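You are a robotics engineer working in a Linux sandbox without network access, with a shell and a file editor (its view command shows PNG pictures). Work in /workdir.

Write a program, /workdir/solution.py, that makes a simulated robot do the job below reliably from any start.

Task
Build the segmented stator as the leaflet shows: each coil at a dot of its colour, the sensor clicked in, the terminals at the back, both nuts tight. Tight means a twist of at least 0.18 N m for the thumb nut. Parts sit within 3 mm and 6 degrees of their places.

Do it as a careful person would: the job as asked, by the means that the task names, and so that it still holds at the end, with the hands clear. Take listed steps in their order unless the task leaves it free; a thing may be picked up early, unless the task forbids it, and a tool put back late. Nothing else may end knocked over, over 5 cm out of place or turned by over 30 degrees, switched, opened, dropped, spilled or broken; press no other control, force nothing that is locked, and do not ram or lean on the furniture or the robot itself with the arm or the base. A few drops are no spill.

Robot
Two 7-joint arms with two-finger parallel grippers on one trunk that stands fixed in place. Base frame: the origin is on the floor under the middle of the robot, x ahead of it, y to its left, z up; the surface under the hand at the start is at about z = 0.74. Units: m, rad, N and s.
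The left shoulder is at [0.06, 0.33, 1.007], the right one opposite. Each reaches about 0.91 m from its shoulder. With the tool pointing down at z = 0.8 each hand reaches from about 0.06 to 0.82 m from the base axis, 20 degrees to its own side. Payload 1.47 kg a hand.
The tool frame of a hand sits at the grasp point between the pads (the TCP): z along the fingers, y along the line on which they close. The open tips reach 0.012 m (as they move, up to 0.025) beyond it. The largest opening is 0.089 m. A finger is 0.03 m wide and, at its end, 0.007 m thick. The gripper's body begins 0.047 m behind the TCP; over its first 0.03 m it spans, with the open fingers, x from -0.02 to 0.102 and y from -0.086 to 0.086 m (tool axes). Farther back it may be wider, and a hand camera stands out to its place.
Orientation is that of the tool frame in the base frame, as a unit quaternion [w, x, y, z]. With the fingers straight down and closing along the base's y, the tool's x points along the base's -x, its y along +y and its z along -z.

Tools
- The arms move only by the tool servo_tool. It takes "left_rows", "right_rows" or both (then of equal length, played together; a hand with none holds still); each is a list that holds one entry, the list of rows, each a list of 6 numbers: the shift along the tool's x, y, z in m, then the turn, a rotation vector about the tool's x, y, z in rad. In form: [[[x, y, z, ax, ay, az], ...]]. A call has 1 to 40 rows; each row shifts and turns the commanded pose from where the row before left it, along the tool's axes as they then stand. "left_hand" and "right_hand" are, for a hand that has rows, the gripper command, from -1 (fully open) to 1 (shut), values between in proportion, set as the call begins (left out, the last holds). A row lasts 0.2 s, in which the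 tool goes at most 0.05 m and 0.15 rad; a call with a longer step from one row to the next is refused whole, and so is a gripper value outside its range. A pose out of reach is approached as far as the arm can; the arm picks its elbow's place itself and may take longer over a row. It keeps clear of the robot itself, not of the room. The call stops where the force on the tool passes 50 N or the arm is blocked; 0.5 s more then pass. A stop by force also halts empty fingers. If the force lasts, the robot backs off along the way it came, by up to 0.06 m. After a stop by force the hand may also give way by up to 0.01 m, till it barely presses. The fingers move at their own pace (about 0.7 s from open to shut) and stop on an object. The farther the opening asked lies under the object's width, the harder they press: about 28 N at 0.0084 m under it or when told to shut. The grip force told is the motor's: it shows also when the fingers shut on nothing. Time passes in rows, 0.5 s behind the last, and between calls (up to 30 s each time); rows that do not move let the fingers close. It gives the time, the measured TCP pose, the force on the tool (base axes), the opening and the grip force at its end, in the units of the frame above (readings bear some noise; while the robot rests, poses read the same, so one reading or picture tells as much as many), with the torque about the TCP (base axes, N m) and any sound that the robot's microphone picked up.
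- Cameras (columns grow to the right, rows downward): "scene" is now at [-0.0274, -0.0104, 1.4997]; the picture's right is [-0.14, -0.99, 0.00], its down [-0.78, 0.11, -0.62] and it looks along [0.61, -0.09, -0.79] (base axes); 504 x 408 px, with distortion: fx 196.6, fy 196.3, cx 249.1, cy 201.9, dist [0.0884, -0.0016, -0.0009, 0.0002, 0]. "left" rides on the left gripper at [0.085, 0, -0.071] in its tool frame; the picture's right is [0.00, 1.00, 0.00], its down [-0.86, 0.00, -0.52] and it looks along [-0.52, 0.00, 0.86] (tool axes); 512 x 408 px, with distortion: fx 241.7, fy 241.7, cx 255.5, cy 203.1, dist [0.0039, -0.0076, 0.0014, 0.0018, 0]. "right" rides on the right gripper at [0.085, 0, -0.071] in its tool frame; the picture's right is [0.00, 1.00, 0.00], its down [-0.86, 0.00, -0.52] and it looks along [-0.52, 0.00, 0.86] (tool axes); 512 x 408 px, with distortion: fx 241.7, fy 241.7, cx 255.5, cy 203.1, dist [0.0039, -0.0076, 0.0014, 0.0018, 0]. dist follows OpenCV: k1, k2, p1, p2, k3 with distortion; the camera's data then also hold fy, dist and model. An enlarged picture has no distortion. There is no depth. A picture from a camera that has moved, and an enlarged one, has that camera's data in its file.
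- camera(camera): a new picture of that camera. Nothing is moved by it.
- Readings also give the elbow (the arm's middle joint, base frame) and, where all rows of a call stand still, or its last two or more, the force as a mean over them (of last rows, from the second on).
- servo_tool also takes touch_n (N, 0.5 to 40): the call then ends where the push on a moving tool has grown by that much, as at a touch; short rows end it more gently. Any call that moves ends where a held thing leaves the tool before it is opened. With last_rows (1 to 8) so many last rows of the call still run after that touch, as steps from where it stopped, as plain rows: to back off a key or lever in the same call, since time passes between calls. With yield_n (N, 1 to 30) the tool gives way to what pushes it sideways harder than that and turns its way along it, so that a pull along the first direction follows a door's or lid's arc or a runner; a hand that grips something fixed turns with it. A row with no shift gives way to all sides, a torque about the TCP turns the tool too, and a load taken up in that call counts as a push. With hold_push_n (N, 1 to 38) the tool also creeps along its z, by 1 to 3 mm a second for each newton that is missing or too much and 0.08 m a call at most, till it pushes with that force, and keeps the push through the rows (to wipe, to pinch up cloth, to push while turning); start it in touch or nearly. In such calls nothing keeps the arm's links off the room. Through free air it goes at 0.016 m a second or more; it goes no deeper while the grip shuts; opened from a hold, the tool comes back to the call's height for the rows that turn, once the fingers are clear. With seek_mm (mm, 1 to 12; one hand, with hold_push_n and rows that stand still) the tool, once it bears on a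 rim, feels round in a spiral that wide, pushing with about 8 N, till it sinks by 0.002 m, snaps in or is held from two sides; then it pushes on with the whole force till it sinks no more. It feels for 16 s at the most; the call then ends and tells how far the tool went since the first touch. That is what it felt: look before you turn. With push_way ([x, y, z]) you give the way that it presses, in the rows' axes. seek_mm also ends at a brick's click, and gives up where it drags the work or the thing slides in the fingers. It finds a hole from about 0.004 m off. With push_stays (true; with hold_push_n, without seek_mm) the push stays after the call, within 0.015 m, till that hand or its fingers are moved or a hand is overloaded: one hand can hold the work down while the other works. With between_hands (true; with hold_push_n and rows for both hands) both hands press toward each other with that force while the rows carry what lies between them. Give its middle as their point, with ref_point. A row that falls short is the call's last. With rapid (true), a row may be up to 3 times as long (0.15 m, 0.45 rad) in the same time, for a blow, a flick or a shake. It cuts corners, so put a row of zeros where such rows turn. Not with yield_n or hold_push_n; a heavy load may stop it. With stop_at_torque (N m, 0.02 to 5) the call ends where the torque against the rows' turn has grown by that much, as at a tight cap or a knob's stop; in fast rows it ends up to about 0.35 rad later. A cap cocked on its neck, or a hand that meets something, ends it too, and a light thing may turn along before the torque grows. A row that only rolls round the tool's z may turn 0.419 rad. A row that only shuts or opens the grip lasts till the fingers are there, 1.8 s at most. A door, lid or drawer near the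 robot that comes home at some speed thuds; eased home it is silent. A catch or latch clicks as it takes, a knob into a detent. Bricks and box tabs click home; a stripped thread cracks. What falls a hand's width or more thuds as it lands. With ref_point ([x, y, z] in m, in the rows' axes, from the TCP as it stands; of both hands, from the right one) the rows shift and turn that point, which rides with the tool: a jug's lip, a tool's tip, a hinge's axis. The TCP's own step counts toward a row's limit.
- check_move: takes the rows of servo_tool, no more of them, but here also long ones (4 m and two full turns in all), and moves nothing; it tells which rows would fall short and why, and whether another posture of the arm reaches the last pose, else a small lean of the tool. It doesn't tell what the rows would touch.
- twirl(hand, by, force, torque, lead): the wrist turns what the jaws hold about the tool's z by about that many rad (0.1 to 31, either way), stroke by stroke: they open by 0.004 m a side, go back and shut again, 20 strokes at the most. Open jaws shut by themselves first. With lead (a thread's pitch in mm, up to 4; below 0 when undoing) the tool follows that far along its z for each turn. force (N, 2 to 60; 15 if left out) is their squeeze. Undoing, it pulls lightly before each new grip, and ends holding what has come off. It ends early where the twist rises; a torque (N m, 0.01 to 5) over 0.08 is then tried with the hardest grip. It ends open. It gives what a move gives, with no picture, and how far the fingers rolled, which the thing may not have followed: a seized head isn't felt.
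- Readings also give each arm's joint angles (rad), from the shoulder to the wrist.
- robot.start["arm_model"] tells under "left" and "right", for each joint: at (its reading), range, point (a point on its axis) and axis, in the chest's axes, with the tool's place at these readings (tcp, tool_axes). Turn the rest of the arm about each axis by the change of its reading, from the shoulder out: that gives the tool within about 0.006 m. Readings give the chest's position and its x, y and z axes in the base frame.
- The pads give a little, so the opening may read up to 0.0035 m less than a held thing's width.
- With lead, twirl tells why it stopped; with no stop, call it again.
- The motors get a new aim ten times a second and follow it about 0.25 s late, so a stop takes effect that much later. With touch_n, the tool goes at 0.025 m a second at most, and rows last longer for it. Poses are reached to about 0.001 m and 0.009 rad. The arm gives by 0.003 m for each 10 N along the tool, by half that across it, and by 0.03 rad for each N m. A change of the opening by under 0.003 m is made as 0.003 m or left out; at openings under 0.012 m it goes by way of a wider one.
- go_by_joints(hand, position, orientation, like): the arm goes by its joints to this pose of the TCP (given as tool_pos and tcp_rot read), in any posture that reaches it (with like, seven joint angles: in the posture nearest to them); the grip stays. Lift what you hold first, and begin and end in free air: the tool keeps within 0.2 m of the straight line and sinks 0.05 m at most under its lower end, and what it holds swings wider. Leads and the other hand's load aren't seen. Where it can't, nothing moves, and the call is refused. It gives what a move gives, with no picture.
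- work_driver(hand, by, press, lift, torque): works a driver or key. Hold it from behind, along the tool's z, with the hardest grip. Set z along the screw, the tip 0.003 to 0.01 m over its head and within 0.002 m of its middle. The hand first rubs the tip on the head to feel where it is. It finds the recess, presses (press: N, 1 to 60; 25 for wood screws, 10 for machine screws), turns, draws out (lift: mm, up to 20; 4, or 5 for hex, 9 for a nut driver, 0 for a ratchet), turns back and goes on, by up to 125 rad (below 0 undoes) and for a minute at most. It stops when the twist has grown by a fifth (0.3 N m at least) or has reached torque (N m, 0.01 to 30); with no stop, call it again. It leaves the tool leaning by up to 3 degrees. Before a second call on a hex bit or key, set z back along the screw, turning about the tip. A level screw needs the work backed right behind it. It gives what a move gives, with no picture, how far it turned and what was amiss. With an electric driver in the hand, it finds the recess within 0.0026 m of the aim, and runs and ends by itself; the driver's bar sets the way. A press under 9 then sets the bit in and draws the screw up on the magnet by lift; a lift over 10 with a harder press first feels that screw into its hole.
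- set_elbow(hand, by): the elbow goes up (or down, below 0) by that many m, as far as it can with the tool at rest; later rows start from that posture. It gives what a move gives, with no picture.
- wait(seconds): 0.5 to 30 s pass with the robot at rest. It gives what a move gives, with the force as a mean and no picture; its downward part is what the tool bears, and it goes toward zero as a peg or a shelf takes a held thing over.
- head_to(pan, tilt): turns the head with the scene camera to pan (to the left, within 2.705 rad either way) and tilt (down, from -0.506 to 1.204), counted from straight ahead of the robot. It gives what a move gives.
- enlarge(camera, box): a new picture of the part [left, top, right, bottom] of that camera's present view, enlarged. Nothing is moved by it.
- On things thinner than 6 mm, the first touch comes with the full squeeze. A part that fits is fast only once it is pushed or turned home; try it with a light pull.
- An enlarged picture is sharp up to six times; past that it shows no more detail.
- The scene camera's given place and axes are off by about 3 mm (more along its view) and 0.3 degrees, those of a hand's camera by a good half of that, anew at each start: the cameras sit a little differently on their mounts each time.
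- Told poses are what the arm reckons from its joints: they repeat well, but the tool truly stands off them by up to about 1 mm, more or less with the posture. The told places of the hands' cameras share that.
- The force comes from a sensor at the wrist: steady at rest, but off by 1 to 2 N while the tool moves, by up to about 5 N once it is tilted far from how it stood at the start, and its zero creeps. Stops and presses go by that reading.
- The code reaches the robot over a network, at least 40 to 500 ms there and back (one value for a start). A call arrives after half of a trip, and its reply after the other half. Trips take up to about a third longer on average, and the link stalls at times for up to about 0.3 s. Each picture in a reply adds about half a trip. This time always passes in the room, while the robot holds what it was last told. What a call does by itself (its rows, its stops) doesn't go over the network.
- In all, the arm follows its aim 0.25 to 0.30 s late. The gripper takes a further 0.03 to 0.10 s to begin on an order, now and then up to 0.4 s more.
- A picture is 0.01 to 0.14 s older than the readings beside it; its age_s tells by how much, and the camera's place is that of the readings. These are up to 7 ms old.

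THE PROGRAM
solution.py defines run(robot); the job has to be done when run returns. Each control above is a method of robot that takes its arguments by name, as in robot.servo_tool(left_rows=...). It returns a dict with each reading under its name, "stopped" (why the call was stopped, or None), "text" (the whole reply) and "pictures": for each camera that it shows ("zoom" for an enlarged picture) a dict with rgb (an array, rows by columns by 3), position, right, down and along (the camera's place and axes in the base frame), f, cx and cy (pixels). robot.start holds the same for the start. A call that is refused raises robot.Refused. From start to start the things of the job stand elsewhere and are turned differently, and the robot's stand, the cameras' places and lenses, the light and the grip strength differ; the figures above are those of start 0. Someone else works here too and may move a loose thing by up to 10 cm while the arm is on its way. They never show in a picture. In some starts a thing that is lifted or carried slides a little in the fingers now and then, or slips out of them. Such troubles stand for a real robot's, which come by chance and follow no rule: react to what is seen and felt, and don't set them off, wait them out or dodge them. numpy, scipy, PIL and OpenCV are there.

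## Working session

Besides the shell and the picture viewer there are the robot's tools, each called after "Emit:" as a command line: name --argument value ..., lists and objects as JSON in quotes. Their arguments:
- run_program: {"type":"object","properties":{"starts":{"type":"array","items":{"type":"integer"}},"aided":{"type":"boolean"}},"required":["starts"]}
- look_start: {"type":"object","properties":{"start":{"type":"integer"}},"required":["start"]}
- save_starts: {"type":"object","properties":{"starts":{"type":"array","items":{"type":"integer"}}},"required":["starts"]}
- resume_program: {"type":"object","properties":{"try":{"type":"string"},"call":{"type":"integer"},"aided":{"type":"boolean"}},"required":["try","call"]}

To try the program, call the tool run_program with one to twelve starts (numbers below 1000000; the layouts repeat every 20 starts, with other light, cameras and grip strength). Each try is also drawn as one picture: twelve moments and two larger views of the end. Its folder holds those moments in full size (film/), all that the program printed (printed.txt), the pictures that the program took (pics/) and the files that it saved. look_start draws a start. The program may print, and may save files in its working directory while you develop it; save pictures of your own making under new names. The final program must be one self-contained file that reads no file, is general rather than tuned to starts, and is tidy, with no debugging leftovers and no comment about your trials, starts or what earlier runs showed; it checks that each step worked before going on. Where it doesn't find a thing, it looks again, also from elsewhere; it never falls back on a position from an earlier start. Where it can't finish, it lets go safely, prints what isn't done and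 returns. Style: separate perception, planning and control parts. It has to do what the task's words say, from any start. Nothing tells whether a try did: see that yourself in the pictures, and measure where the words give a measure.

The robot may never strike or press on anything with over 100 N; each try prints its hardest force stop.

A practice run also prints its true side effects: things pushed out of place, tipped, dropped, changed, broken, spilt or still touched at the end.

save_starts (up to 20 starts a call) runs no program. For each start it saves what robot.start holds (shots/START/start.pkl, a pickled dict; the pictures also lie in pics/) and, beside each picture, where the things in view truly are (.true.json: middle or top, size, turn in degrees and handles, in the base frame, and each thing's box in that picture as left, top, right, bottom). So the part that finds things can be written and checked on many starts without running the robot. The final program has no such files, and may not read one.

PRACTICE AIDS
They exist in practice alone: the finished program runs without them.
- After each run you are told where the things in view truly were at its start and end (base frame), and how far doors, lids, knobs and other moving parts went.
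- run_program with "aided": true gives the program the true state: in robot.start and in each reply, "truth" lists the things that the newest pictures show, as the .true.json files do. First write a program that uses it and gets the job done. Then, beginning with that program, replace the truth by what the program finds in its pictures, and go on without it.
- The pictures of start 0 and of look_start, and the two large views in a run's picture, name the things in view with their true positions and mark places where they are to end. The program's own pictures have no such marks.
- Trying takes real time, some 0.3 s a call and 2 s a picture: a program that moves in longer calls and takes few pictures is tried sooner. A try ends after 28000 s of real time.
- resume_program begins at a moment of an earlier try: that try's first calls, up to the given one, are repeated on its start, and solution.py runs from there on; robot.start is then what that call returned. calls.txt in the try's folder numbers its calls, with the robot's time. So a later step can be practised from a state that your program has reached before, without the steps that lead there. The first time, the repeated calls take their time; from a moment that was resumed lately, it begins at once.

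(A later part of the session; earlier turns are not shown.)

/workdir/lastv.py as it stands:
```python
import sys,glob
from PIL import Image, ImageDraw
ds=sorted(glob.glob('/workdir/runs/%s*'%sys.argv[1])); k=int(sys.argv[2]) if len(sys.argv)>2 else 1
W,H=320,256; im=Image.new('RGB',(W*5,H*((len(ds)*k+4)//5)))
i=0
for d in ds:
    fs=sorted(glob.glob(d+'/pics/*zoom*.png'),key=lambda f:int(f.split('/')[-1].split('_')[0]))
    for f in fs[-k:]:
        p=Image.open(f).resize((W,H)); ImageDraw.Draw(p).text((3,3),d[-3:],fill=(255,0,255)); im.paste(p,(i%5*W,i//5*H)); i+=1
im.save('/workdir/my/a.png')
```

Emit:
run_program --starts '[620,621,622,623,624,625,626,627,628,629]'

```text
start 620: the program ran to its end; ended at 1703 s after 758 calls; force stops 0; side effects: none; picture: runs/044_start620/film.png
truly, at the start (base frame, m): red coil segment middle [0.438, 0.334, 0.77], turned 0.0 degrees; red coil segment middle [0.437, 0.276, 0.77], turned 3.0 degrees; yellow coil segment middle [0.494, 0.333, 0.77], turned -3.0 degrees; yellow coil segment middle [0.493, 0.275, 0.77], turned 0.0 degrees; blue coil segment middle [0.55, 0.333, 0.77], turned -6.0 degrees; blue coil segment middle [0.549, 0.275, 0.77], turned -3.0 degrees; red coil segment middle [0.437, 0.218, 0.77], turned 6.0 degrees; red coil segment middle [0.437, 0.16, 0.77], turned 9.0 degrees; yellow coil segment middle [0.493, 0.217, 0.77], turned 3.0 degrees; yellow coil segment middle [0.493, 0.159, 0.77], turned 6.0 degrees; blue coil segment middle [0.549, 0.217, 0.77], turned 0.0 degrees; blue coil segment middle [0.549, 0.159, 0.77], turned 3.0 degrees; black bus ring middle [0.514, -0.223, 0.756], turned -85.0 degrees; red bus ring middle [0.494, -0.413, 0.768], turned -129.0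 degrees; yellow bus ring middle [0.682, -0.207, 0.768], turned -85.0 degrees; blue bus ring middle [0.726, -0.485, 0.762], turned 95.0 degrees
truly, at the end (base frame, m): red coil segment middle [0.674, -0.038, 0.778], turned -44.0 degrees; red coil segment middle [0.656, -0.048, 0.778], turned -75.0 degrees; yellow coil segment middle [0.684, -0.02, 0.778], turned -15.0 degrees; yellow coil segment middle [0.606, -0.02, 0.778], turned -166.0 degrees; blue coil segment middle [0.635, -0.049, 0.778], turned -105.0 degrees; blue coil segment middle [0.617, -0.038, 0.778], turned -135.0 degrees; red coil segment middle [0.617, 0.019, 0.778], turned 134.0 degrees; red coil segment middle [0.635, 0.028, 0.778], turned 105.0 degrees; yellow coil segment middle [0.607, 0.001, 0.778], turned 164.0 degrees; yellow coil segment middle [0.683, 0.001, 0.778], turned 15.0 degrees; blue coil segment middle [0.655, 0.029, 0.778], turned 74.0 degrees; blue coil segment middle [0.673, 0.018, 0.778], turned 45.0 degrees; black bus ring middle [0.646, -0.01, 0.806], turned -90.0 degrees; red bus ring middle [0.65, -0.009, 0.823], turned -90.0 degrees; yellow bus ring middle [0.654, -0.009, 0.828], turned -90.0 degrees; blue bus ring middle [0.65, -0.01, 0.833], turned -90.0 degrees
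Trying again: the red coil has left the fingers.
Trying again: the red coil is no longer where it was seen.
Trying again: the blue coil has left the fingers.
The stator is built.

start 621: the program ran to its end; ended at 1355 s after 536 calls; force stops 0; side effects: none; picture: runs/044_start621/film.png
truly, at the start (base frame, m): red coil segment middle [0.274, 0.238, 0.77], turned -7.0 degrees; red coil segment middle [0.267, 0.18, 0.77], turned -4.0 degrees; yellow coil segment middle [0.329, 0.231, 0.77], turned -10.0 degrees; yellow coil segment middle [0.322, 0.174, 0.77], turned -7.0 degrees; blue coil segment middle [0.385, 0.224, 0.77], turned -13.0 degrees; blue coil segment middle [0.378, 0.167, 0.77], turned -10.0 degrees; red coil segment middle [0.259, 0.123, 0.77], turned -1.0 degrees; red coil segment middle [0.252, 0.065, 0.77], turned 2.0 degrees; yellow coil segment middle [0.315, 0.116, 0.77], turned -4.0 degrees; yellow coil segment middle [0.308, 0.058, 0.77], turned -1.0 degrees; blue coil segment middle [0.371, 0.109, 0.77], turned -7.0 degrees; blue coil segment middle [0.364, 0.052, 0.77], turned -4.0 degrees; black bus ring middle [0.276, -0.376, 0.756], turned -83.0 degrees; red bus ring middle [0.347, -0.549, 0.768], turned 48.0 degrees; yellow bus ring middle [0.509, -0.217, 0.764], turned -105.0 degrees; blue bus ring middle [0.551, -0.55, 0.763], turned -148.0 degrees
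truly, at the end (base frame, m): red coil segment middle [0.473, -0.139, 0.778], turned -45.0 degrees; red coil segment middle [0.456, -0.149, 0.778], turned -75.0 degrees; yellow coil segment middle [0.484, -0.12, 0.778], turned -14.0 degrees; yellow coil segment middle [0.406, -0.121, 0.778], turned -165.0 degrees; blue coil segment middle [0.435, -0.149, 0.778], turned -106.0 degrees; blue coil segment middle [0.416, -0.138, 0.778], turned -135.0 degrees; red coil segment middle [0.417, -0.082, 0.778], turned 135.0 degrees; red coil segment middle [0.435, -0.072, 0.778], turned 105.0 degrees; yellow coil segment middle [0.406, -0.099, 0.778], turned 165.0 degrees; yellow coil segment middle [0.484, -0.1, 0.778], turned 15.0 degrees; blue coil segment middle [0.455, -0.072, 0.778], turned 75.0 degrees; blue coil segment middle [0.474, -0.082, 0.778], turned 45.0 degrees; black bus ring middle [0.445, -0.11, 0.806], turned 90.0 degrees; red bus ring middle [0.451, -0.11, 0.823], turned -90.0 degrees; yellow bus ring middle [0.454, -0.111, 0.828], turned -90.0 degrees; blue bus ring middle [0.45, -0.111, 0.833], turned -90.0 degrees
The stator is built.

start 622: the program ran to its end; ended at 1258 s after 537 calls; force stops 0; side effects: none; picture: runs/044_start622/film.png
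truly, at the start (base frame, m): red coil segment middle [0.412, 0.385, 0.77], turned -7.0 degrees; red coil segment middle [0.405, 0.328, 0.77], turned -4.0 degrees; yellow coil segment middle [0.467, 0.378, 0.77], turned -10.0 degrees; yellow coil segment middle [0.46, 0.321, 0.77], turned -7.0 degrees; blue coil segment middle [0.523, 0.372, 0.77], turned -13.0 degrees; blue coil segment middle [0.516, 0.314, 0.77], turned -10.0 degrees; red coil segment middle [0.398, 0.27, 0.77], turned -1.0 degrees; red coil segment middle [0.391, 0.212, 0.77], turned 2.0 degrees; yellow coil segment middle [0.453, 0.263, 0.77], turned -4.0 degrees; yellow coil segment middle [0.446, 0.206, 0.77], turned -1.0 degrees; blue coil segment middle [0.509, 0.256, 0.77], turned -7.0 degrees; blue coil segment middle [0.502, 0.199, 0.77], turned -4.0 degrees; black bus ring middle [0.428, -0.241, 0.756], turned -93.0 degrees; red bus ring middle [0.404, -0.504, 0.762], turned -136.0 degrees; yellow bus ring middle [0.681, -0.222, 0.763], turned -13.0 degrees; blue bus ring middle [0.631, -0.464, 0.763], turned -25.0 degrees
truly, at the end (base frame, m): red coil segment middle [0.623, -0.038, 0.778], turned -45.0 degrees; red coil segment middle [0.606, -0.049, 0.778], turned -75.0 degrees; yellow coil segment middle [0.633, -0.02, 0.778], turned -15.0 degrees; yellow coil segment middle [0.556, -0.02, 0.778], turned -166.0 degrees; blue coil segment middle [0.585, -0.049, 0.778], turned -104.0 degrees; blue coil segment middle [0.567, -0.038, 0.778], turned -135.0 degrees; red coil segment middle [0.567, 0.019, 0.778], turned 135.0 degrees; red coil segment middle [0.584, 0.028, 0.778], turned 106.0 degrees; yellow coil segment middle [0.557, 0.0, 0.778], turned 165.0 degrees; yellow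 coil segment middle [0.634, 0.0, 0.778], turned 15.0 degrees; blue coil segment middle [0.605, 0.029, 0.778], turned 75.0 degrees; blue coil segment middle [0.624, 0.018, 0.778], turned 45.0 degrees; black bus ring middle [0.595, -0.01, 0.806], turned -90.0 degrees; red bus ring middle [0.6, -0.01, 0.823], turned -90.0 degrees; yellow bus ring middle [0.605, -0.01, 0.828], turned -90.0 degrees; blue bus ring middle [0.6, -0.009, 0.833], turned -90.0 degrees
The stator is built.

start 623: the program ran to its end; ended at 1535 s after 591 calls; force stops 0; side effects: none; picture: runs/044_start623/film.png
truly, at the start (base frame, m): red coil segment middle [0.333, 0.261, 0.77], turned 1.0 degrees; red coil segment middle [0.334, 0.203, 0.77], turned 4.0 degrees; yellow coil segment middle [0.389, 0.262, 0.77], turned -2.0 degrees; yellow coil segment middle [0.39, 0.204, 0.77], turned 1.0 degrees; blue coil segment middle [0.445, 0.263, 0.77], turned -5.0 degrees; blue coil segment middle [0.446, 0.205, 0.77], turned -2.0 degrees; red coil segment middle [0.334, 0.145, 0.77], turned 7.0 degrees; red coil segment middle [0.335, 0.087, 0.77], turned 10.0 degrees; yellow coil segment middle [0.39, 0.146, 0.77], turned 4.0 degrees; yellow coil segment middle [0.391, 0.088, 0.77], turned 7.0 degrees; blue coil segment middle [0.446, 0.147, 0.77], turned 1.0 degrees; blue coil segment middle [0.447, 0.089, 0.77], turned 4.0 degrees; black bus ring middle [0.463, -0.286, 0.756], turned -93.0 degrees; red bus ring middle [0.448, -0.493, 0.768], turned -45.0 degrees; yellow bus ring middle [0.613, -0.168, 0.764], turned -14.0 degrees; blue bus ring middle [0.685, -0.469, 0.766], turned 164.0 degrees
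truly, at the end (base frame, m): red coil segment middle [0.574, -0.088, 0.778], turned -45.0 degrees; red coil segment middle [0.556, -0.099, 0.778], turned -75.0 degrees; yellow coil segment middle [0.584, -0.071, 0.778], turned -15.0 degrees; yellow coil segment middle [0.507, -0.07, 0.778], turned -166.0 degrees; blue coil segment middle [0.534, -0.099, 0.778], turned -105.0 degrees; blue coil segment middle [0.517, -0.088, 0.778], turned -135.0 degrees; red coil segment middle [0.517, -0.031, 0.778], turned 135.0 degrees; red coil segment middle [0.535, -0.021, 0.778], turned 105.0 degrees; yellow coil segment middle [0.506, -0.049, 0.778], turned 165.0 degrees; yellow coil segment middle [0.584, -0.05, 0.778], turned 15.0 degrees; blue coil segment middle [0.555, -0.021, 0.778], turned 74.0 degrees; blue coil segment middle [0.574, -0.032, 0.778], turned 43.0 degrees; black bus ring middle [0.545, -0.06, 0.806], turned -90.0 degrees; red bus ring middle [0.55, -0.06, 0.823], turned -90.0 degrees; yellow bus ring middle [0.555, -0.059, 0.828], turned -90.0 degrees; blue bus ring middle [0.55, -0.06, 0.833], turned -90.0 degrees
Trying again: no hand has room to take the thumb nut.
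The stator is built.

start 624: the program ran to its end; ended at 1415 s after 635 calls; force stops 0; side effects: none; picture: runs/044_start624/film.png
truly, at the start (base frame, m): red coil segment middle [0.403, 0.376, 0.77], turned 5.0 degrees; red coil segment middle [0.408, 0.318, 0.77], turned 8.0 degrees; yellow coil segment middle [0.458, 0.381, 0.77], turned 2.0 degrees; yellow coil segment middle [0.463, 0.323, 0.77], turned 5.0 degrees; blue coil segment middle [0.514, 0.385, 0.77], turned -1.0 degrees; blue coil segment middle [0.519, 0.328, 0.77], turned 2.0 degrees; red coil segment middle [0.412, 0.26, 0.77], turned 11.0 degrees; red coil segment middle [0.417, 0.203, 0.77], turned 14.0 degrees; yellow coil segment middle [0.468, 0.265, 0.77], turned 8.0 degrees; yellow coil segment middle [0.473, 0.207, 0.77], turned 11.0 degrees; blue coil segment middle [0.524, 0.27, 0.77], turned 5.0 degrees; blue coil segment middle [0.529, 0.212, 0.77], turned 8.0 degrees; black bus ring middle [0.424, -0.233, 0.756], turned -88.0 degrees; red bus ring middle [0.401, -0.489, 0.763], turned 136.0 degrees; yellow bus ring middle [0.623, -0.145, 0.768], turned -131.0 degrees; blue bus ring middle [0.642, -0.35, 0.763], turned -95.0 degrees
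truly, at the end (base frame, m): red coil segment middle [0.623, -0.038, 0.778], turned -45.0 degrees; red coil segment middle [0.606, -0.049, 0.778], turned -75.0 degrees; yellow coil segment middle [0.633, -0.02, 0.778], turned -14.0 degrees; yellow coil segment middle [0.557, -0.02, 0.778], turned -165.0 degrees; blue coil segment middle [0.585, -0.049, 0.778], turned -105.0 degrees; blue coil segment middle [0.567, -0.038, 0.778], turned -135.0 degrees; red coil segment middle [0.567, 0.018, 0.778], turned 135.0 degrees; red coil segment middle [0.585, 0.029, 0.778], turned 106.0 degrees; yellow coil segment middle [0.557, 0.0, 0.778], turned 164.0 degrees; yellow coil segment middle [0.634, 0.0, 0.778], turned 15.0 degrees; blue coil segment middle [0.605, 0.028, 0.778], turned 75.0 degrees; blue coil segment middle [0.624, 0.018, 0.778], turned 45.0 degrees; black bus ring middle [0.595, -0.009, 0.806], turned -90.0 degrees; red bus ring middle [0.6, -0.009, 0.823], turned -90.0 degrees; yellow bus ring middle [0.605, -0.01, 0.828], turned -90.0 degrees; blue bus ring middle [0.599, -0.01, 0.833], turned -90.0 degrees
Trying again: the thumb nut is not seen on its stud.
The stator is built.

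start 625: the program ran to its end; ended at 1424 s after 592 calls; force stops 0; side effects: none; picture: runs/044_start625/film.png
truly, at the start (base frame, m): red coil segment middle [0.337, 0.303, 0.77], turned 6.0 degrees; red coil segment middle [0.343, 0.246, 0.77], turned 9.0 degrees; yellow coil segment middle [0.392, 0.309, 0.77], turned 3.0 degrees; yellow coil segment middle [0.399, 0.252, 0.77], turned 6.0 degrees; blue coil segment middle [0.448, 0.316, 0.77], turned 0.0 degrees; blue coil segment middle [0.454, 0.258, 0.77], turned 3.0 degrees; red coil segment middle [0.349, 0.188, 0.77], turned 12.0 degrees; red coil segment middle [0.356, 0.13, 0.77], turned 15.0 degrees; yellow coil segment middle [0.405, 0.194, 0.77], turned 9.0 degrees; yellow coil segment middle [0.411, 0.136, 0.77], turned 12.0 degrees; blue coil segment middle [0.461, 0.2, 0.77], turned 6.0 degrees; blue coil segment middle [0.467, 0.143, 0.77], turned 9.0 degrees; black bus ring middle [0.424, -0.315, 0.756], turned -86.0 degrees; red bus ring middle [0.47, -0.553, 0.764], turned 1.0 degrees; yellow bus ring middle [0.62, -0.264, 0.765], turned 99.0 degrees; blue bus ring middle [0.678, -0.546, 0.763], turned 22.0 degrees
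truly, at the end (base frame, m): red coil segment middle [0.573, -0.088, 0.778], turned -46.0 degrees; red coil segment middle [0.556, -0.099, 0.778], turned -75.0 degrees; yellow coil segment middle [0.584, -0.07, 0.778], turned -15.0 degrees; yellow coil segment middle [0.507, -0.071, 0.778], turned -165.0 degrees; blue coil segment middle [0.535, -0.099, 0.778], turned -105.0 degrees; blue coil segment middle [0.517, -0.088, 0.778], turned -135.0 degrees; red coil segment middle [0.517, -0.032, 0.778], turned 135.0 degrees; red coil segment middle [0.535, -0.021, 0.778], turned 106.0 degrees; yellow coil segment middle [0.506, -0.049, 0.778], turned 165.0 degrees; yellow coil segment middle [0.584, -0.05, 0.778], turned 15.0 degrees; blue coil segment middle [0.555, -0.021, 0.778], turned 75.0 degrees; blue coil segment middle [0.574, -0.032, 0.778], turned 45.0 degrees; black bus ring middle [0.545, -0.06, 0.806], turned -90.0 degrees; red bus ring middle [0.549, -0.059, 0.823], turned -90.0 degrees; yellow bus ring middle [0.554, -0.059, 0.828], turned -90.0 degrees; blue bus ring middle [0.55, -0.059, 0.833], turned -90.0 degrees
Trying again: the sensor is not seen as it should be between the fingers.
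Trying again: the sensor is no longer where it was seen.
Trying again: the fingers met something 6 mm over their place at the yellow ring.
The stator is built.

start 626: the program ran to its end; ended at 1275 s after 537 calls; force stops 0; side effects: none; picture: runs/044_start626/film.png
truly, at the start (base frame, m): red coil segment middle [0.362, 0.204, 0.77], turned -3.0 degrees; red coil segment middle [0.36, 0.146, 0.77], turned 0.0 degrees; yellow coil segment middle [0.418, 0.201, 0.77], turned -6.0 degrees; yellow coil segment middle [0.416, 0.143, 0.77], turned -3.0 degrees; blue coil segment middle [0.474, 0.199, 0.77], turned -9.0 degrees; blue coil segment middle [0.472, 0.141, 0.77], turned -6.0 degrees; red coil segment middle [0.357, 0.088, 0.77], turned 3.0 degrees; red coil segment middle [0.355, 0.03, 0.77], turned 6.0 degrees; yellow coil segment middle [0.413, 0.085, 0.77], turned 0.0 degrees; yellow coil segment middle [0.411, 0.028, 0.77], turned 3.0 degrees; blue coil segment middle [0.469, 0.083, 0.77], turned -3.0 degrees; blue coil segment middle [0.467, 0.025, 0.77], turned 0.0 degrees; black bus ring middle [0.419, -0.368, 0.756], turned -86.0 degrees; red bus ring middle [0.412, -0.59, 0.768], turned 103.0 degrees; yellow bus ring middle [0.628, -0.303, 0.764], turned -95.0 degrees; blue bus ring middle [0.603, -0.627, 0.762], turned 100.0 degrees
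truly, at the end (base frame, m): red coil segment middle [0.574, -0.188, 0.778], turned -45.0 degrees; red coil segment middle [0.556, -0.198, 0.778], turned -76.0 degrees; yellow coil segment middle [0.583, -0.17, 0.778], turned -15.0 degrees; yellow coil segment middle [0.506, -0.17, 0.778], turned -166.0 degrees; blue coil segment middle [0.535, -0.198, 0.778], turned -105.0 degrees; blue coil segment middle [0.517, -0.188, 0.778], turned -134.0 degrees; red coil segment middle [0.517, -0.132, 0.778], turned 135.0 degrees; red coil segment middle [0.535, -0.121, 0.778], turned 105.0 degrees; yellow coil segment middle [0.507, -0.15, 0.778], turned 164.0 degrees; yellow coil segment middle [0.583, -0.149, 0.778], turned 15.0 degrees; blue coil segment middle [0.556, -0.121, 0.778], turned 75.0 degrees; blue coil segment middle [0.574, -0.132, 0.778], turned 45.0 degrees; black bus ring middle [0.545, -0.159, 0.806], turned -90.0 degrees; red bus ring middle [0.549, -0.16, 0.823], turned -90.0 degrees; yellow bus ring middle [0.554, -0.16, 0.828], turned -90.0 degrees; blue bus ring middle [0.55, -0.16, 0.833], turned -90.0 degrees
The stator is built.

start 627: the program ran to its end; ended at 1208 s after 548 calls; force stops 0; side effects: none; picture: runs/044_start627/film.png
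truly, at the start (base frame, m): red coil segment middle [0.292, 0.345, 0.77], turned 5.0 degrees; red coil segment middle [0.298, 0.288, 0.77], turned 8.0 degrees; yellow coil segment middle [0.348, 0.35, 0.77], turned 2.0 degrees; yellow coil segment middle [0.353, 0.293, 0.77], turned 5.0 degrees; blue coil segment middle [0.404, 0.355, 0.77], turned -1.0 degrees; blue coil segment middle [0.409, 0.297, 0.77], turned 2.0 degrees; red coil segment middle [0.303, 0.23, 0.77], turned 11.0 degrees; red coil segment middle [0.308, 0.172, 0.77], turned 14.0 degrees; yellow coil segment middle [0.358, 0.235, 0.77], turned 8.0 degrees; yellow coil segment middle [0.364, 0.177, 0.77], turned 11.0 degrees; blue coil segment middle [0.414, 0.24, 0.77], turned 5.0 degrees; blue coil segment middle [0.419, 0.182, 0.77], turned 8.0 degrees; black bus ring middle [0.345, -0.21, 0.756], turned -90.0 degrees; red bus ring middle [0.411, -0.479, 0.763], turned 84.0 degrees; yellow bus ring middle [0.52, -0.138, 0.768], turned 81.0 degrees; blue bus ring middle [0.622, -0.325, 0.757], turned 110.0 degrees
truly, at the end (base frame, m): red coil segment middle [0.523, -0.038, 0.778], turned -45.0 degrees; red coil segment middle [0.506, -0.049, 0.778], turned -76.0 degrees; yellow coil segment middle [0.534, -0.02, 0.778], turned -15.0 degrees; yellow coil segment middle [0.456, -0.02, 0.778], turned -165.0 degrees; blue coil segment middle [0.485, -0.049, 0.778], turned -106.0 degrees; blue coil segment middle [0.466, -0.038, 0.778], turned -136.0 degrees; red coil segment middle [0.467, 0.019, 0.778], turned 135.0 degrees; red coil segment middle [0.484, 0.029, 0.778], turned 106.0 degrees; yellow coil segment middle [0.456, 0.001, 0.778], turned 165.0 degrees; yellow coil segment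 middle [0.534, 0.0, 0.778], turned 15.0 degrees; blue coil segment middle [0.506, 0.028, 0.778], turned 75.0 degrees; blue coil segment middle [0.524, 0.019, 0.778], turned 45.0 degrees; black bus ring middle [0.494, -0.009, 0.806], turned -90.0 degrees; red bus ring middle [0.5, -0.01, 0.823], turned -90.0 degrees; yellow bus ring middle [0.504, -0.009, 0.828], turned -90.0 degrees; blue bus ring middle [0.5, -0.009, 0.833], turned -90.0 degrees
Trying again: the blue ring has left the fingers.
The stator is built.

start 628: the program ran to its end; ended at 1349 s after 570 calls; force stops 0; side effects: none; picture: runs/044_start628/film.png
truly, at the start (base frame, m): red coil segment middle [0.247, 0.151, 0.77], turned 4.0 degrees; red coil segment middle [0.251, 0.093, 0.77], turned 7.0 degrees; yellow coil segment middle [0.303, 0.155, 0.77], turned 1.0 degrees; yellow coil segment middle [0.307, 0.097, 0.77], turned 4.0 degrees; blue coil segment middle [0.359, 0.16, 0.77], turned -2.0 degrees; blue coil segment middle [0.363, 0.102, 0.77], turned 1.0 degrees; red coil segment middle [0.256, 0.035, 0.77], turned 10.0 degrees; red coil segment middle [0.261, -0.023, 0.77], turned 13.0 degrees; yellow coil segment middle [0.312, 0.04, 0.77], turned 7.0 degrees; yellow coil segment middle [0.316, -0.018, 0.77], turned 10.0 degrees; blue coil segment middle [0.368, 0.044, 0.77], turned 4.0 degrees; blue coil segment middle [0.372, -0.014, 0.77], turned 7.0 degrees; black bus ring middle [0.323, -0.452, 0.756], turned -94.0 degrees; red bus ring middle [0.316, -0.632, 0.768], turned -94.0 degrees; yellow bus ring middle [0.534, -0.451, 0.767], turned 162.0 degrees; blue bus ring middle [0.5, -0.742, 0.762], turned 110.0 degrees
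truly, at the end (base frame, m): red coil segment middle [0.473, -0.238, 0.778], turned -45.0 degrees; red coil segment middle [0.456, -0.248, 0.778], turned -75.0 degrees; yellow coil segment middle [0.484, -0.22, 0.778], turned -15.0 degrees; yellow coil segment middle [0.407, -0.22, 0.778], turned -164.0 degrees; blue coil segment middle [0.435, -0.249, 0.778], turned -105.0 degrees; blue coil segment middle [0.417, -0.238, 0.778], turned -135.0 degrees; red coil segment middle [0.417, -0.181, 0.778], turned 134.0 degrees; red coil segment middle [0.435, -0.171, 0.778], turned 105.0 degrees; yellow coil segment middle [0.407, -0.2, 0.778], turned 165.0 degrees; yellow coil segment middle [0.484, -0.2, 0.778], turned 15.0 degrees; blue coil segment middle [0.455, -0.171, 0.778], turned 75.0 degrees; blue coil segment middle [0.474, -0.182, 0.778], turned 46.0 degrees; black bus ring middle [0.445, -0.209, 0.806], turned -90.0 degrees; red bus ring middle [0.45, -0.209, 0.823], turned -90.0 degrees; yellow bus ring middle [0.454, -0.209, 0.828], turned -90.0 degrees; blue bus ring middle [0.449, -0.21, 0.833], turned -90.0 degrees
The stator is built.

start 629: the program ran to its end; ended at 1387 s after 522 calls; force stops 0; side effects: none; picture: runs/044_start629/film.png
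truly, at the start (base frame, m): red coil segment middle [0.323, 0.236, 0.77], turned 1.0 degrees; red coil segment middle [0.324, 0.178, 0.77], turned 4.0 degrees; yellow coil segment middle [0.379, 0.237, 0.77], turned -2.0 degrees; yellow coil segment middle [0.38, 0.179, 0.77], turned 1.0 degrees; blue coil segment middle [0.435, 0.238, 0.77], turned -5.0 degrees; blue coil segment middle [0.436, 0.18, 0.77], turned -2.0 degrees; red coil segment middle [0.325, 0.12, 0.77], turned 7.0 degrees; red coil segment middle [0.326, 0.062, 0.77], turned 10.0 degrees; yellow coil segment middle [0.381, 0.121, 0.77], turned 4.0 degrees; yellow coil segment middle [0.382, 0.063, 0.77], turned 7.0 degrees; blue coil segment middle [0.437, 0.122, 0.77], turned 1.0 degrees; blue coil segment middle [0.438, 0.064, 0.77], turned 4.0 degrees; black bus ring middle [0.387, -0.318, 0.756], turned -95.0 degrees; red bus ring middle [0.338, -0.543, 0.766], turned 91.0 degrees; yellow bus ring middle [0.597, -0.391, 0.764], turned 90.0 degrees; blue bus ring middle [0.581, -0.578, 0.764], turned 120.0 degrees
truly, at the end (base frame, m): red coil segment middle [0.523, -0.139, 0.778], turned -45.0 degrees; red coil segment middle [0.505, -0.149, 0.778], turned -75.0 degrees; yellow coil segment middle [0.533, -0.12, 0.778], turned -15.0 degrees; yellow coil segment middle [0.457, -0.121, 0.778], turned -165.0 degrees; blue coil segment middle [0.485, -0.149, 0.778], turned -104.0 degrees; blue coil segment middle [0.467, -0.139, 0.778], turned -135.0 degrees; red coil segment middle [0.467, -0.081, 0.778], turned 135.0 degrees; red coil segment middle [0.484, -0.072, 0.778], turned 105.0 degrees; yellow coil segment middle [0.456, -0.1, 0.778], turned 165.0 degrees; yellow coil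 segment middle [0.534, -0.1, 0.778], turned 14.0 degrees; blue coil segment middle [0.506, -0.072, 0.778], turned 75.0 degrees; blue coil segment middle [0.524, -0.081, 0.778], turned 45.0 degrees; black bus ring middle [0.495, -0.11, 0.806], turned -90.0 degrees; red bus ring middle [0.501, -0.11, 0.823], turned -90.0 degrees; yellow bus ring middle [0.505, -0.11, 0.828], turned -90.0 degrees; blue bus ring middle [0.5, -0.111, 0.833], turned -90.0 degrees
The stator is built.
```

```bash
cd /workdir; python sm.py 044 | cut -c1-260; python lastv.py 044 2
```

```text
== 044_start620 [1695 c755 v143] nut 5
   [312 c183 v38] red_coil_in_slot_11 TROUBLE the red coil has left the fingers
   [347 c209 v46] red_coil_in_slot_11 found red coil <[574.9, -129.6, 754.2] y-32.5 t84.5> 0.7675 [0.5948, -0.138, 0.7643]
   [402 c221 v49] red_coil_in_slot_11 held 0.8023 [0.47, 0.35, 1.36, -0.31, 2.51, 0.41, 52.1]
   [428 c235 v51] red_coil_in_slot_11 seen red coil <[429.3, -122.1, 749.3] y134.4 t90.7> 0.14 [4.26, -2.12, -0.86]
   [428 c235 v51] red_coil_in_slot_11 TROUBLE the red coil is no longer where it was seen
   [465 c260 v59] red_coil_in_slot_11 found red coil <[436.2, -124.9, 749.7] y132.5 t89.9> 0.8227 [0.421, -0.142, 0.7583]
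   [516 c272 v62] red_coil_in_slot_11 held 0.98 [0.26, 0.98, 0.55, 2.24, 1.12, -3.5, 24.5]
   red_coil_in_slot_11 puts 5
   yellow_coil_in_slot_12 puts 2
   [859 c481 v91] blue_coil_in_slot_9 TROUBLE the blue coil has left the fingers
   [898 c507 v99] blue_coil_in_slot_9 found blue coil <[509.3, 315.4, 753.0] y-53.7 t89.9> 0.8785 [0.5348, 0.3161, 0.7591]
   blue_coil_in_slot_9 puts 2
   [1068 c574 v108] sensor press 1.68 [1.0, 0.5, 1.1] []
   [1195 c654 v123] blue_ring held 0.93 [-0.09, -0.05, 1.88, -0.1, 0.63, 3.06, 20.5]
   nuts: 56.36 1.00 | 54.06 0.99 | 53.29 1.00 | 56.36 1.00 | 54.01 1.00 | 53.01 0.96 | 53.05 0.99 | 53.26 0.99 | 52.87 1.00
   heard: ['snap']
== 044_start621 [1348 c533 v95] nut 52
   [595 c330 v58] blue_coil_in_slot_9 held 0.7793 [-0.39, -0.02, 5.87, 0.6, -1.47, 0.15, 24.0]
   nuts: 56.29 1.00 | 53.89 1.00 | 53.17 0.99 | 56.27 0.99 | 53.59 1.00 | 52.29 0.92 | 52.93 1.00 | 52.48 0.99
   heard: ['snap']
== 044_start622 [1252 c534 v98] nut 53
   grey_ring puts 2
   right_thumb_nut puts 2
   nuts: 56.49 1.00 | 53.77 0.99 | 53.72 1.00 | 53.03 0.98 | 56.36 0.99 | 53.63 0.99 | 52.81 0.99 | 53.18 0.98 | 53.14 0.8806
   heard: ['snap']
== 044_start623 [1528 c588 v118] nut 5
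   [1107 c478 v86] right_thumb_nut TROUBLE no hand has room to take the thumb nut
   [1254 c551 v110] right_thumb_nut found thumb nut <[328.1, -178.9, 752.0] y97.8 t0.6> 0.99 [0.329, -0.181, 0.7524]
   nuts: 56.56 1.00 | 53.67 1.00 | 55.82 0.94 | 53.43 0.92 | 52.67 0.95 | 53.24 0.99 | 52.49 0.97
   heard: ['snap']
== 044_start624 [1409 c632 v115] nut 5
   [634 c380 v64] sensor press 1.30 [-0.4, 0.8, 1.6] []
   sensor puts 2
   left_thumb_nut puts 3
   [1047 c543 v96] right_thumb_nut held 0.64 [0.23, -0.39, 0.22, 2.42, -27.06, 0.65, 25.6]
   [1144 c571 v99] right_thumb_nut TROUBLE the thumb nut is not seen on its stud
   [1180 c598 v107] right_thumb_nut found thumb nut <[592.0, -71.5, 848.0] y-48.2 t31.4> 0.98 [0.5932, -0.0751, 0.8449]
   right_thumb_nut puts 12
   nuts: 55.55 1.00 | 53.93 1.00 | 52.86 0.98 | 55.23 0.36 | 55.81 0.96 | 53.20 0.99 | 53.28 0.93 | 52.92 0.96 | 52.60 0.98
   heard: ['snap']
== 044_start625 [1417 c589 v113] nut 5
   [441 c244 v46] yellow_coil_in_slot_12 held 0.7603 [-0.33, -0.06, 3.67, -0.05, -1.21, 0.19, 24.2]
   [644 c351 v61] sensor held 0.00 [-0.0, 0.0, 0.0, -0.0, -0.0, -0.0, 14.0]
   [644 c351 v61] sensor TROUBLE the sensor is not seen as it should be between the fingers
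   [672 c365 v64] sensor seen sensor <[333.4, -33.0, 768.3] y0.0 t0.0> 0.00 [3.4, 2.0, 0.0]
   [672 c365 v64] sensor TROUBLE the sensor is no longer where it was seen
   [714 c390 v72] sensor found sensor <[281.4, -36.8, 747.3] y-4.8 t91.6> 0.92 [0.282, -0.037, 0.7483]
   [762 c412 v75] sensor press 1.30 [0.3, 1.0, 1.3] []
   sensor puts 2
   [866 c468 v85] yellow_ring TROUBLE the fingers met something 6 mm over their place at the yellow ring
   nuts: 56.23 1.00 | 54.30 1.00 | 53.82 0.98 | 53.10 0.99 | 56.32 0.99 | 53.84 1.00 | 53.22 0.97 | 52.98 0.92 | 53.60 0.8731 | 53.08 1.00
   heard: ['snap']
== 044_start626 [1270 c534 v97] nut 52
   sensor puts 2
   left_thumb_nut puts 2
   nuts: 55.99 1.00 | 53.62 1.00 | 56.00 1.00 | 53.39 1.00 | 52.80 0.99 | 53.02 1.00 | 52.49 1.00
   heard: ['snap']
== 044_start627 [1203 c545 v101] nut 5
   [724 c436 v75] blue_ring TROUBLE the blue ring has left the fingers
   [743 c449 v79] blue_ring found blue ring <[629.2, -307.7, 747.1] y-152.2 t2.9> 0.94
   [767 c461 v82] blue_ring held 0.91 [-1.53, -0.18, 2.53, -0.9, 0.27, -4.04, 20.3]
   nuts: 55.99 1.00 | 53.88 1.00 | 52.97 1.00 | 56.26 0.95 | 53.67 0.97 | 53.10 0.99 | 53.23 0.99 | 52.96 0.93
   heard: ['snap']
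== 044_start628 [1344 c567 v101] nut 5
   sensor puts 3
   red_ring puts 11
   nuts: 56.08 1.00 | 53.59 0.99 | 56.54 1.00 | 54.18 1.00 | 53.74 0.95 | 53.17 0.94 | 53.30 0.93 | 53.43 0.99 | 53.11 1.00
   heard: ['snap']
== 044_start629 [1380 c519 v95] nut 52
   [630 c308 v55] blue_coil_in_slot_8 held 0.7114 [0.16, -0.44, 3.06, 0.06, -1.27, -0.1, 24.0]
   [813 c396 v68] red_ring held 0.97 [-0.29, -0.34, 1.83, -1.31, -2.77, -1.19, 20.4]
   nuts: 55.74 1.00 | 53.34 1.00 | 56.07 1.00 | 53.74 0.99 | 53.52 0.94 | 52.60 0.99 | 53.02 0.99 | 52.76 1.00
   heard: ['snap']
```

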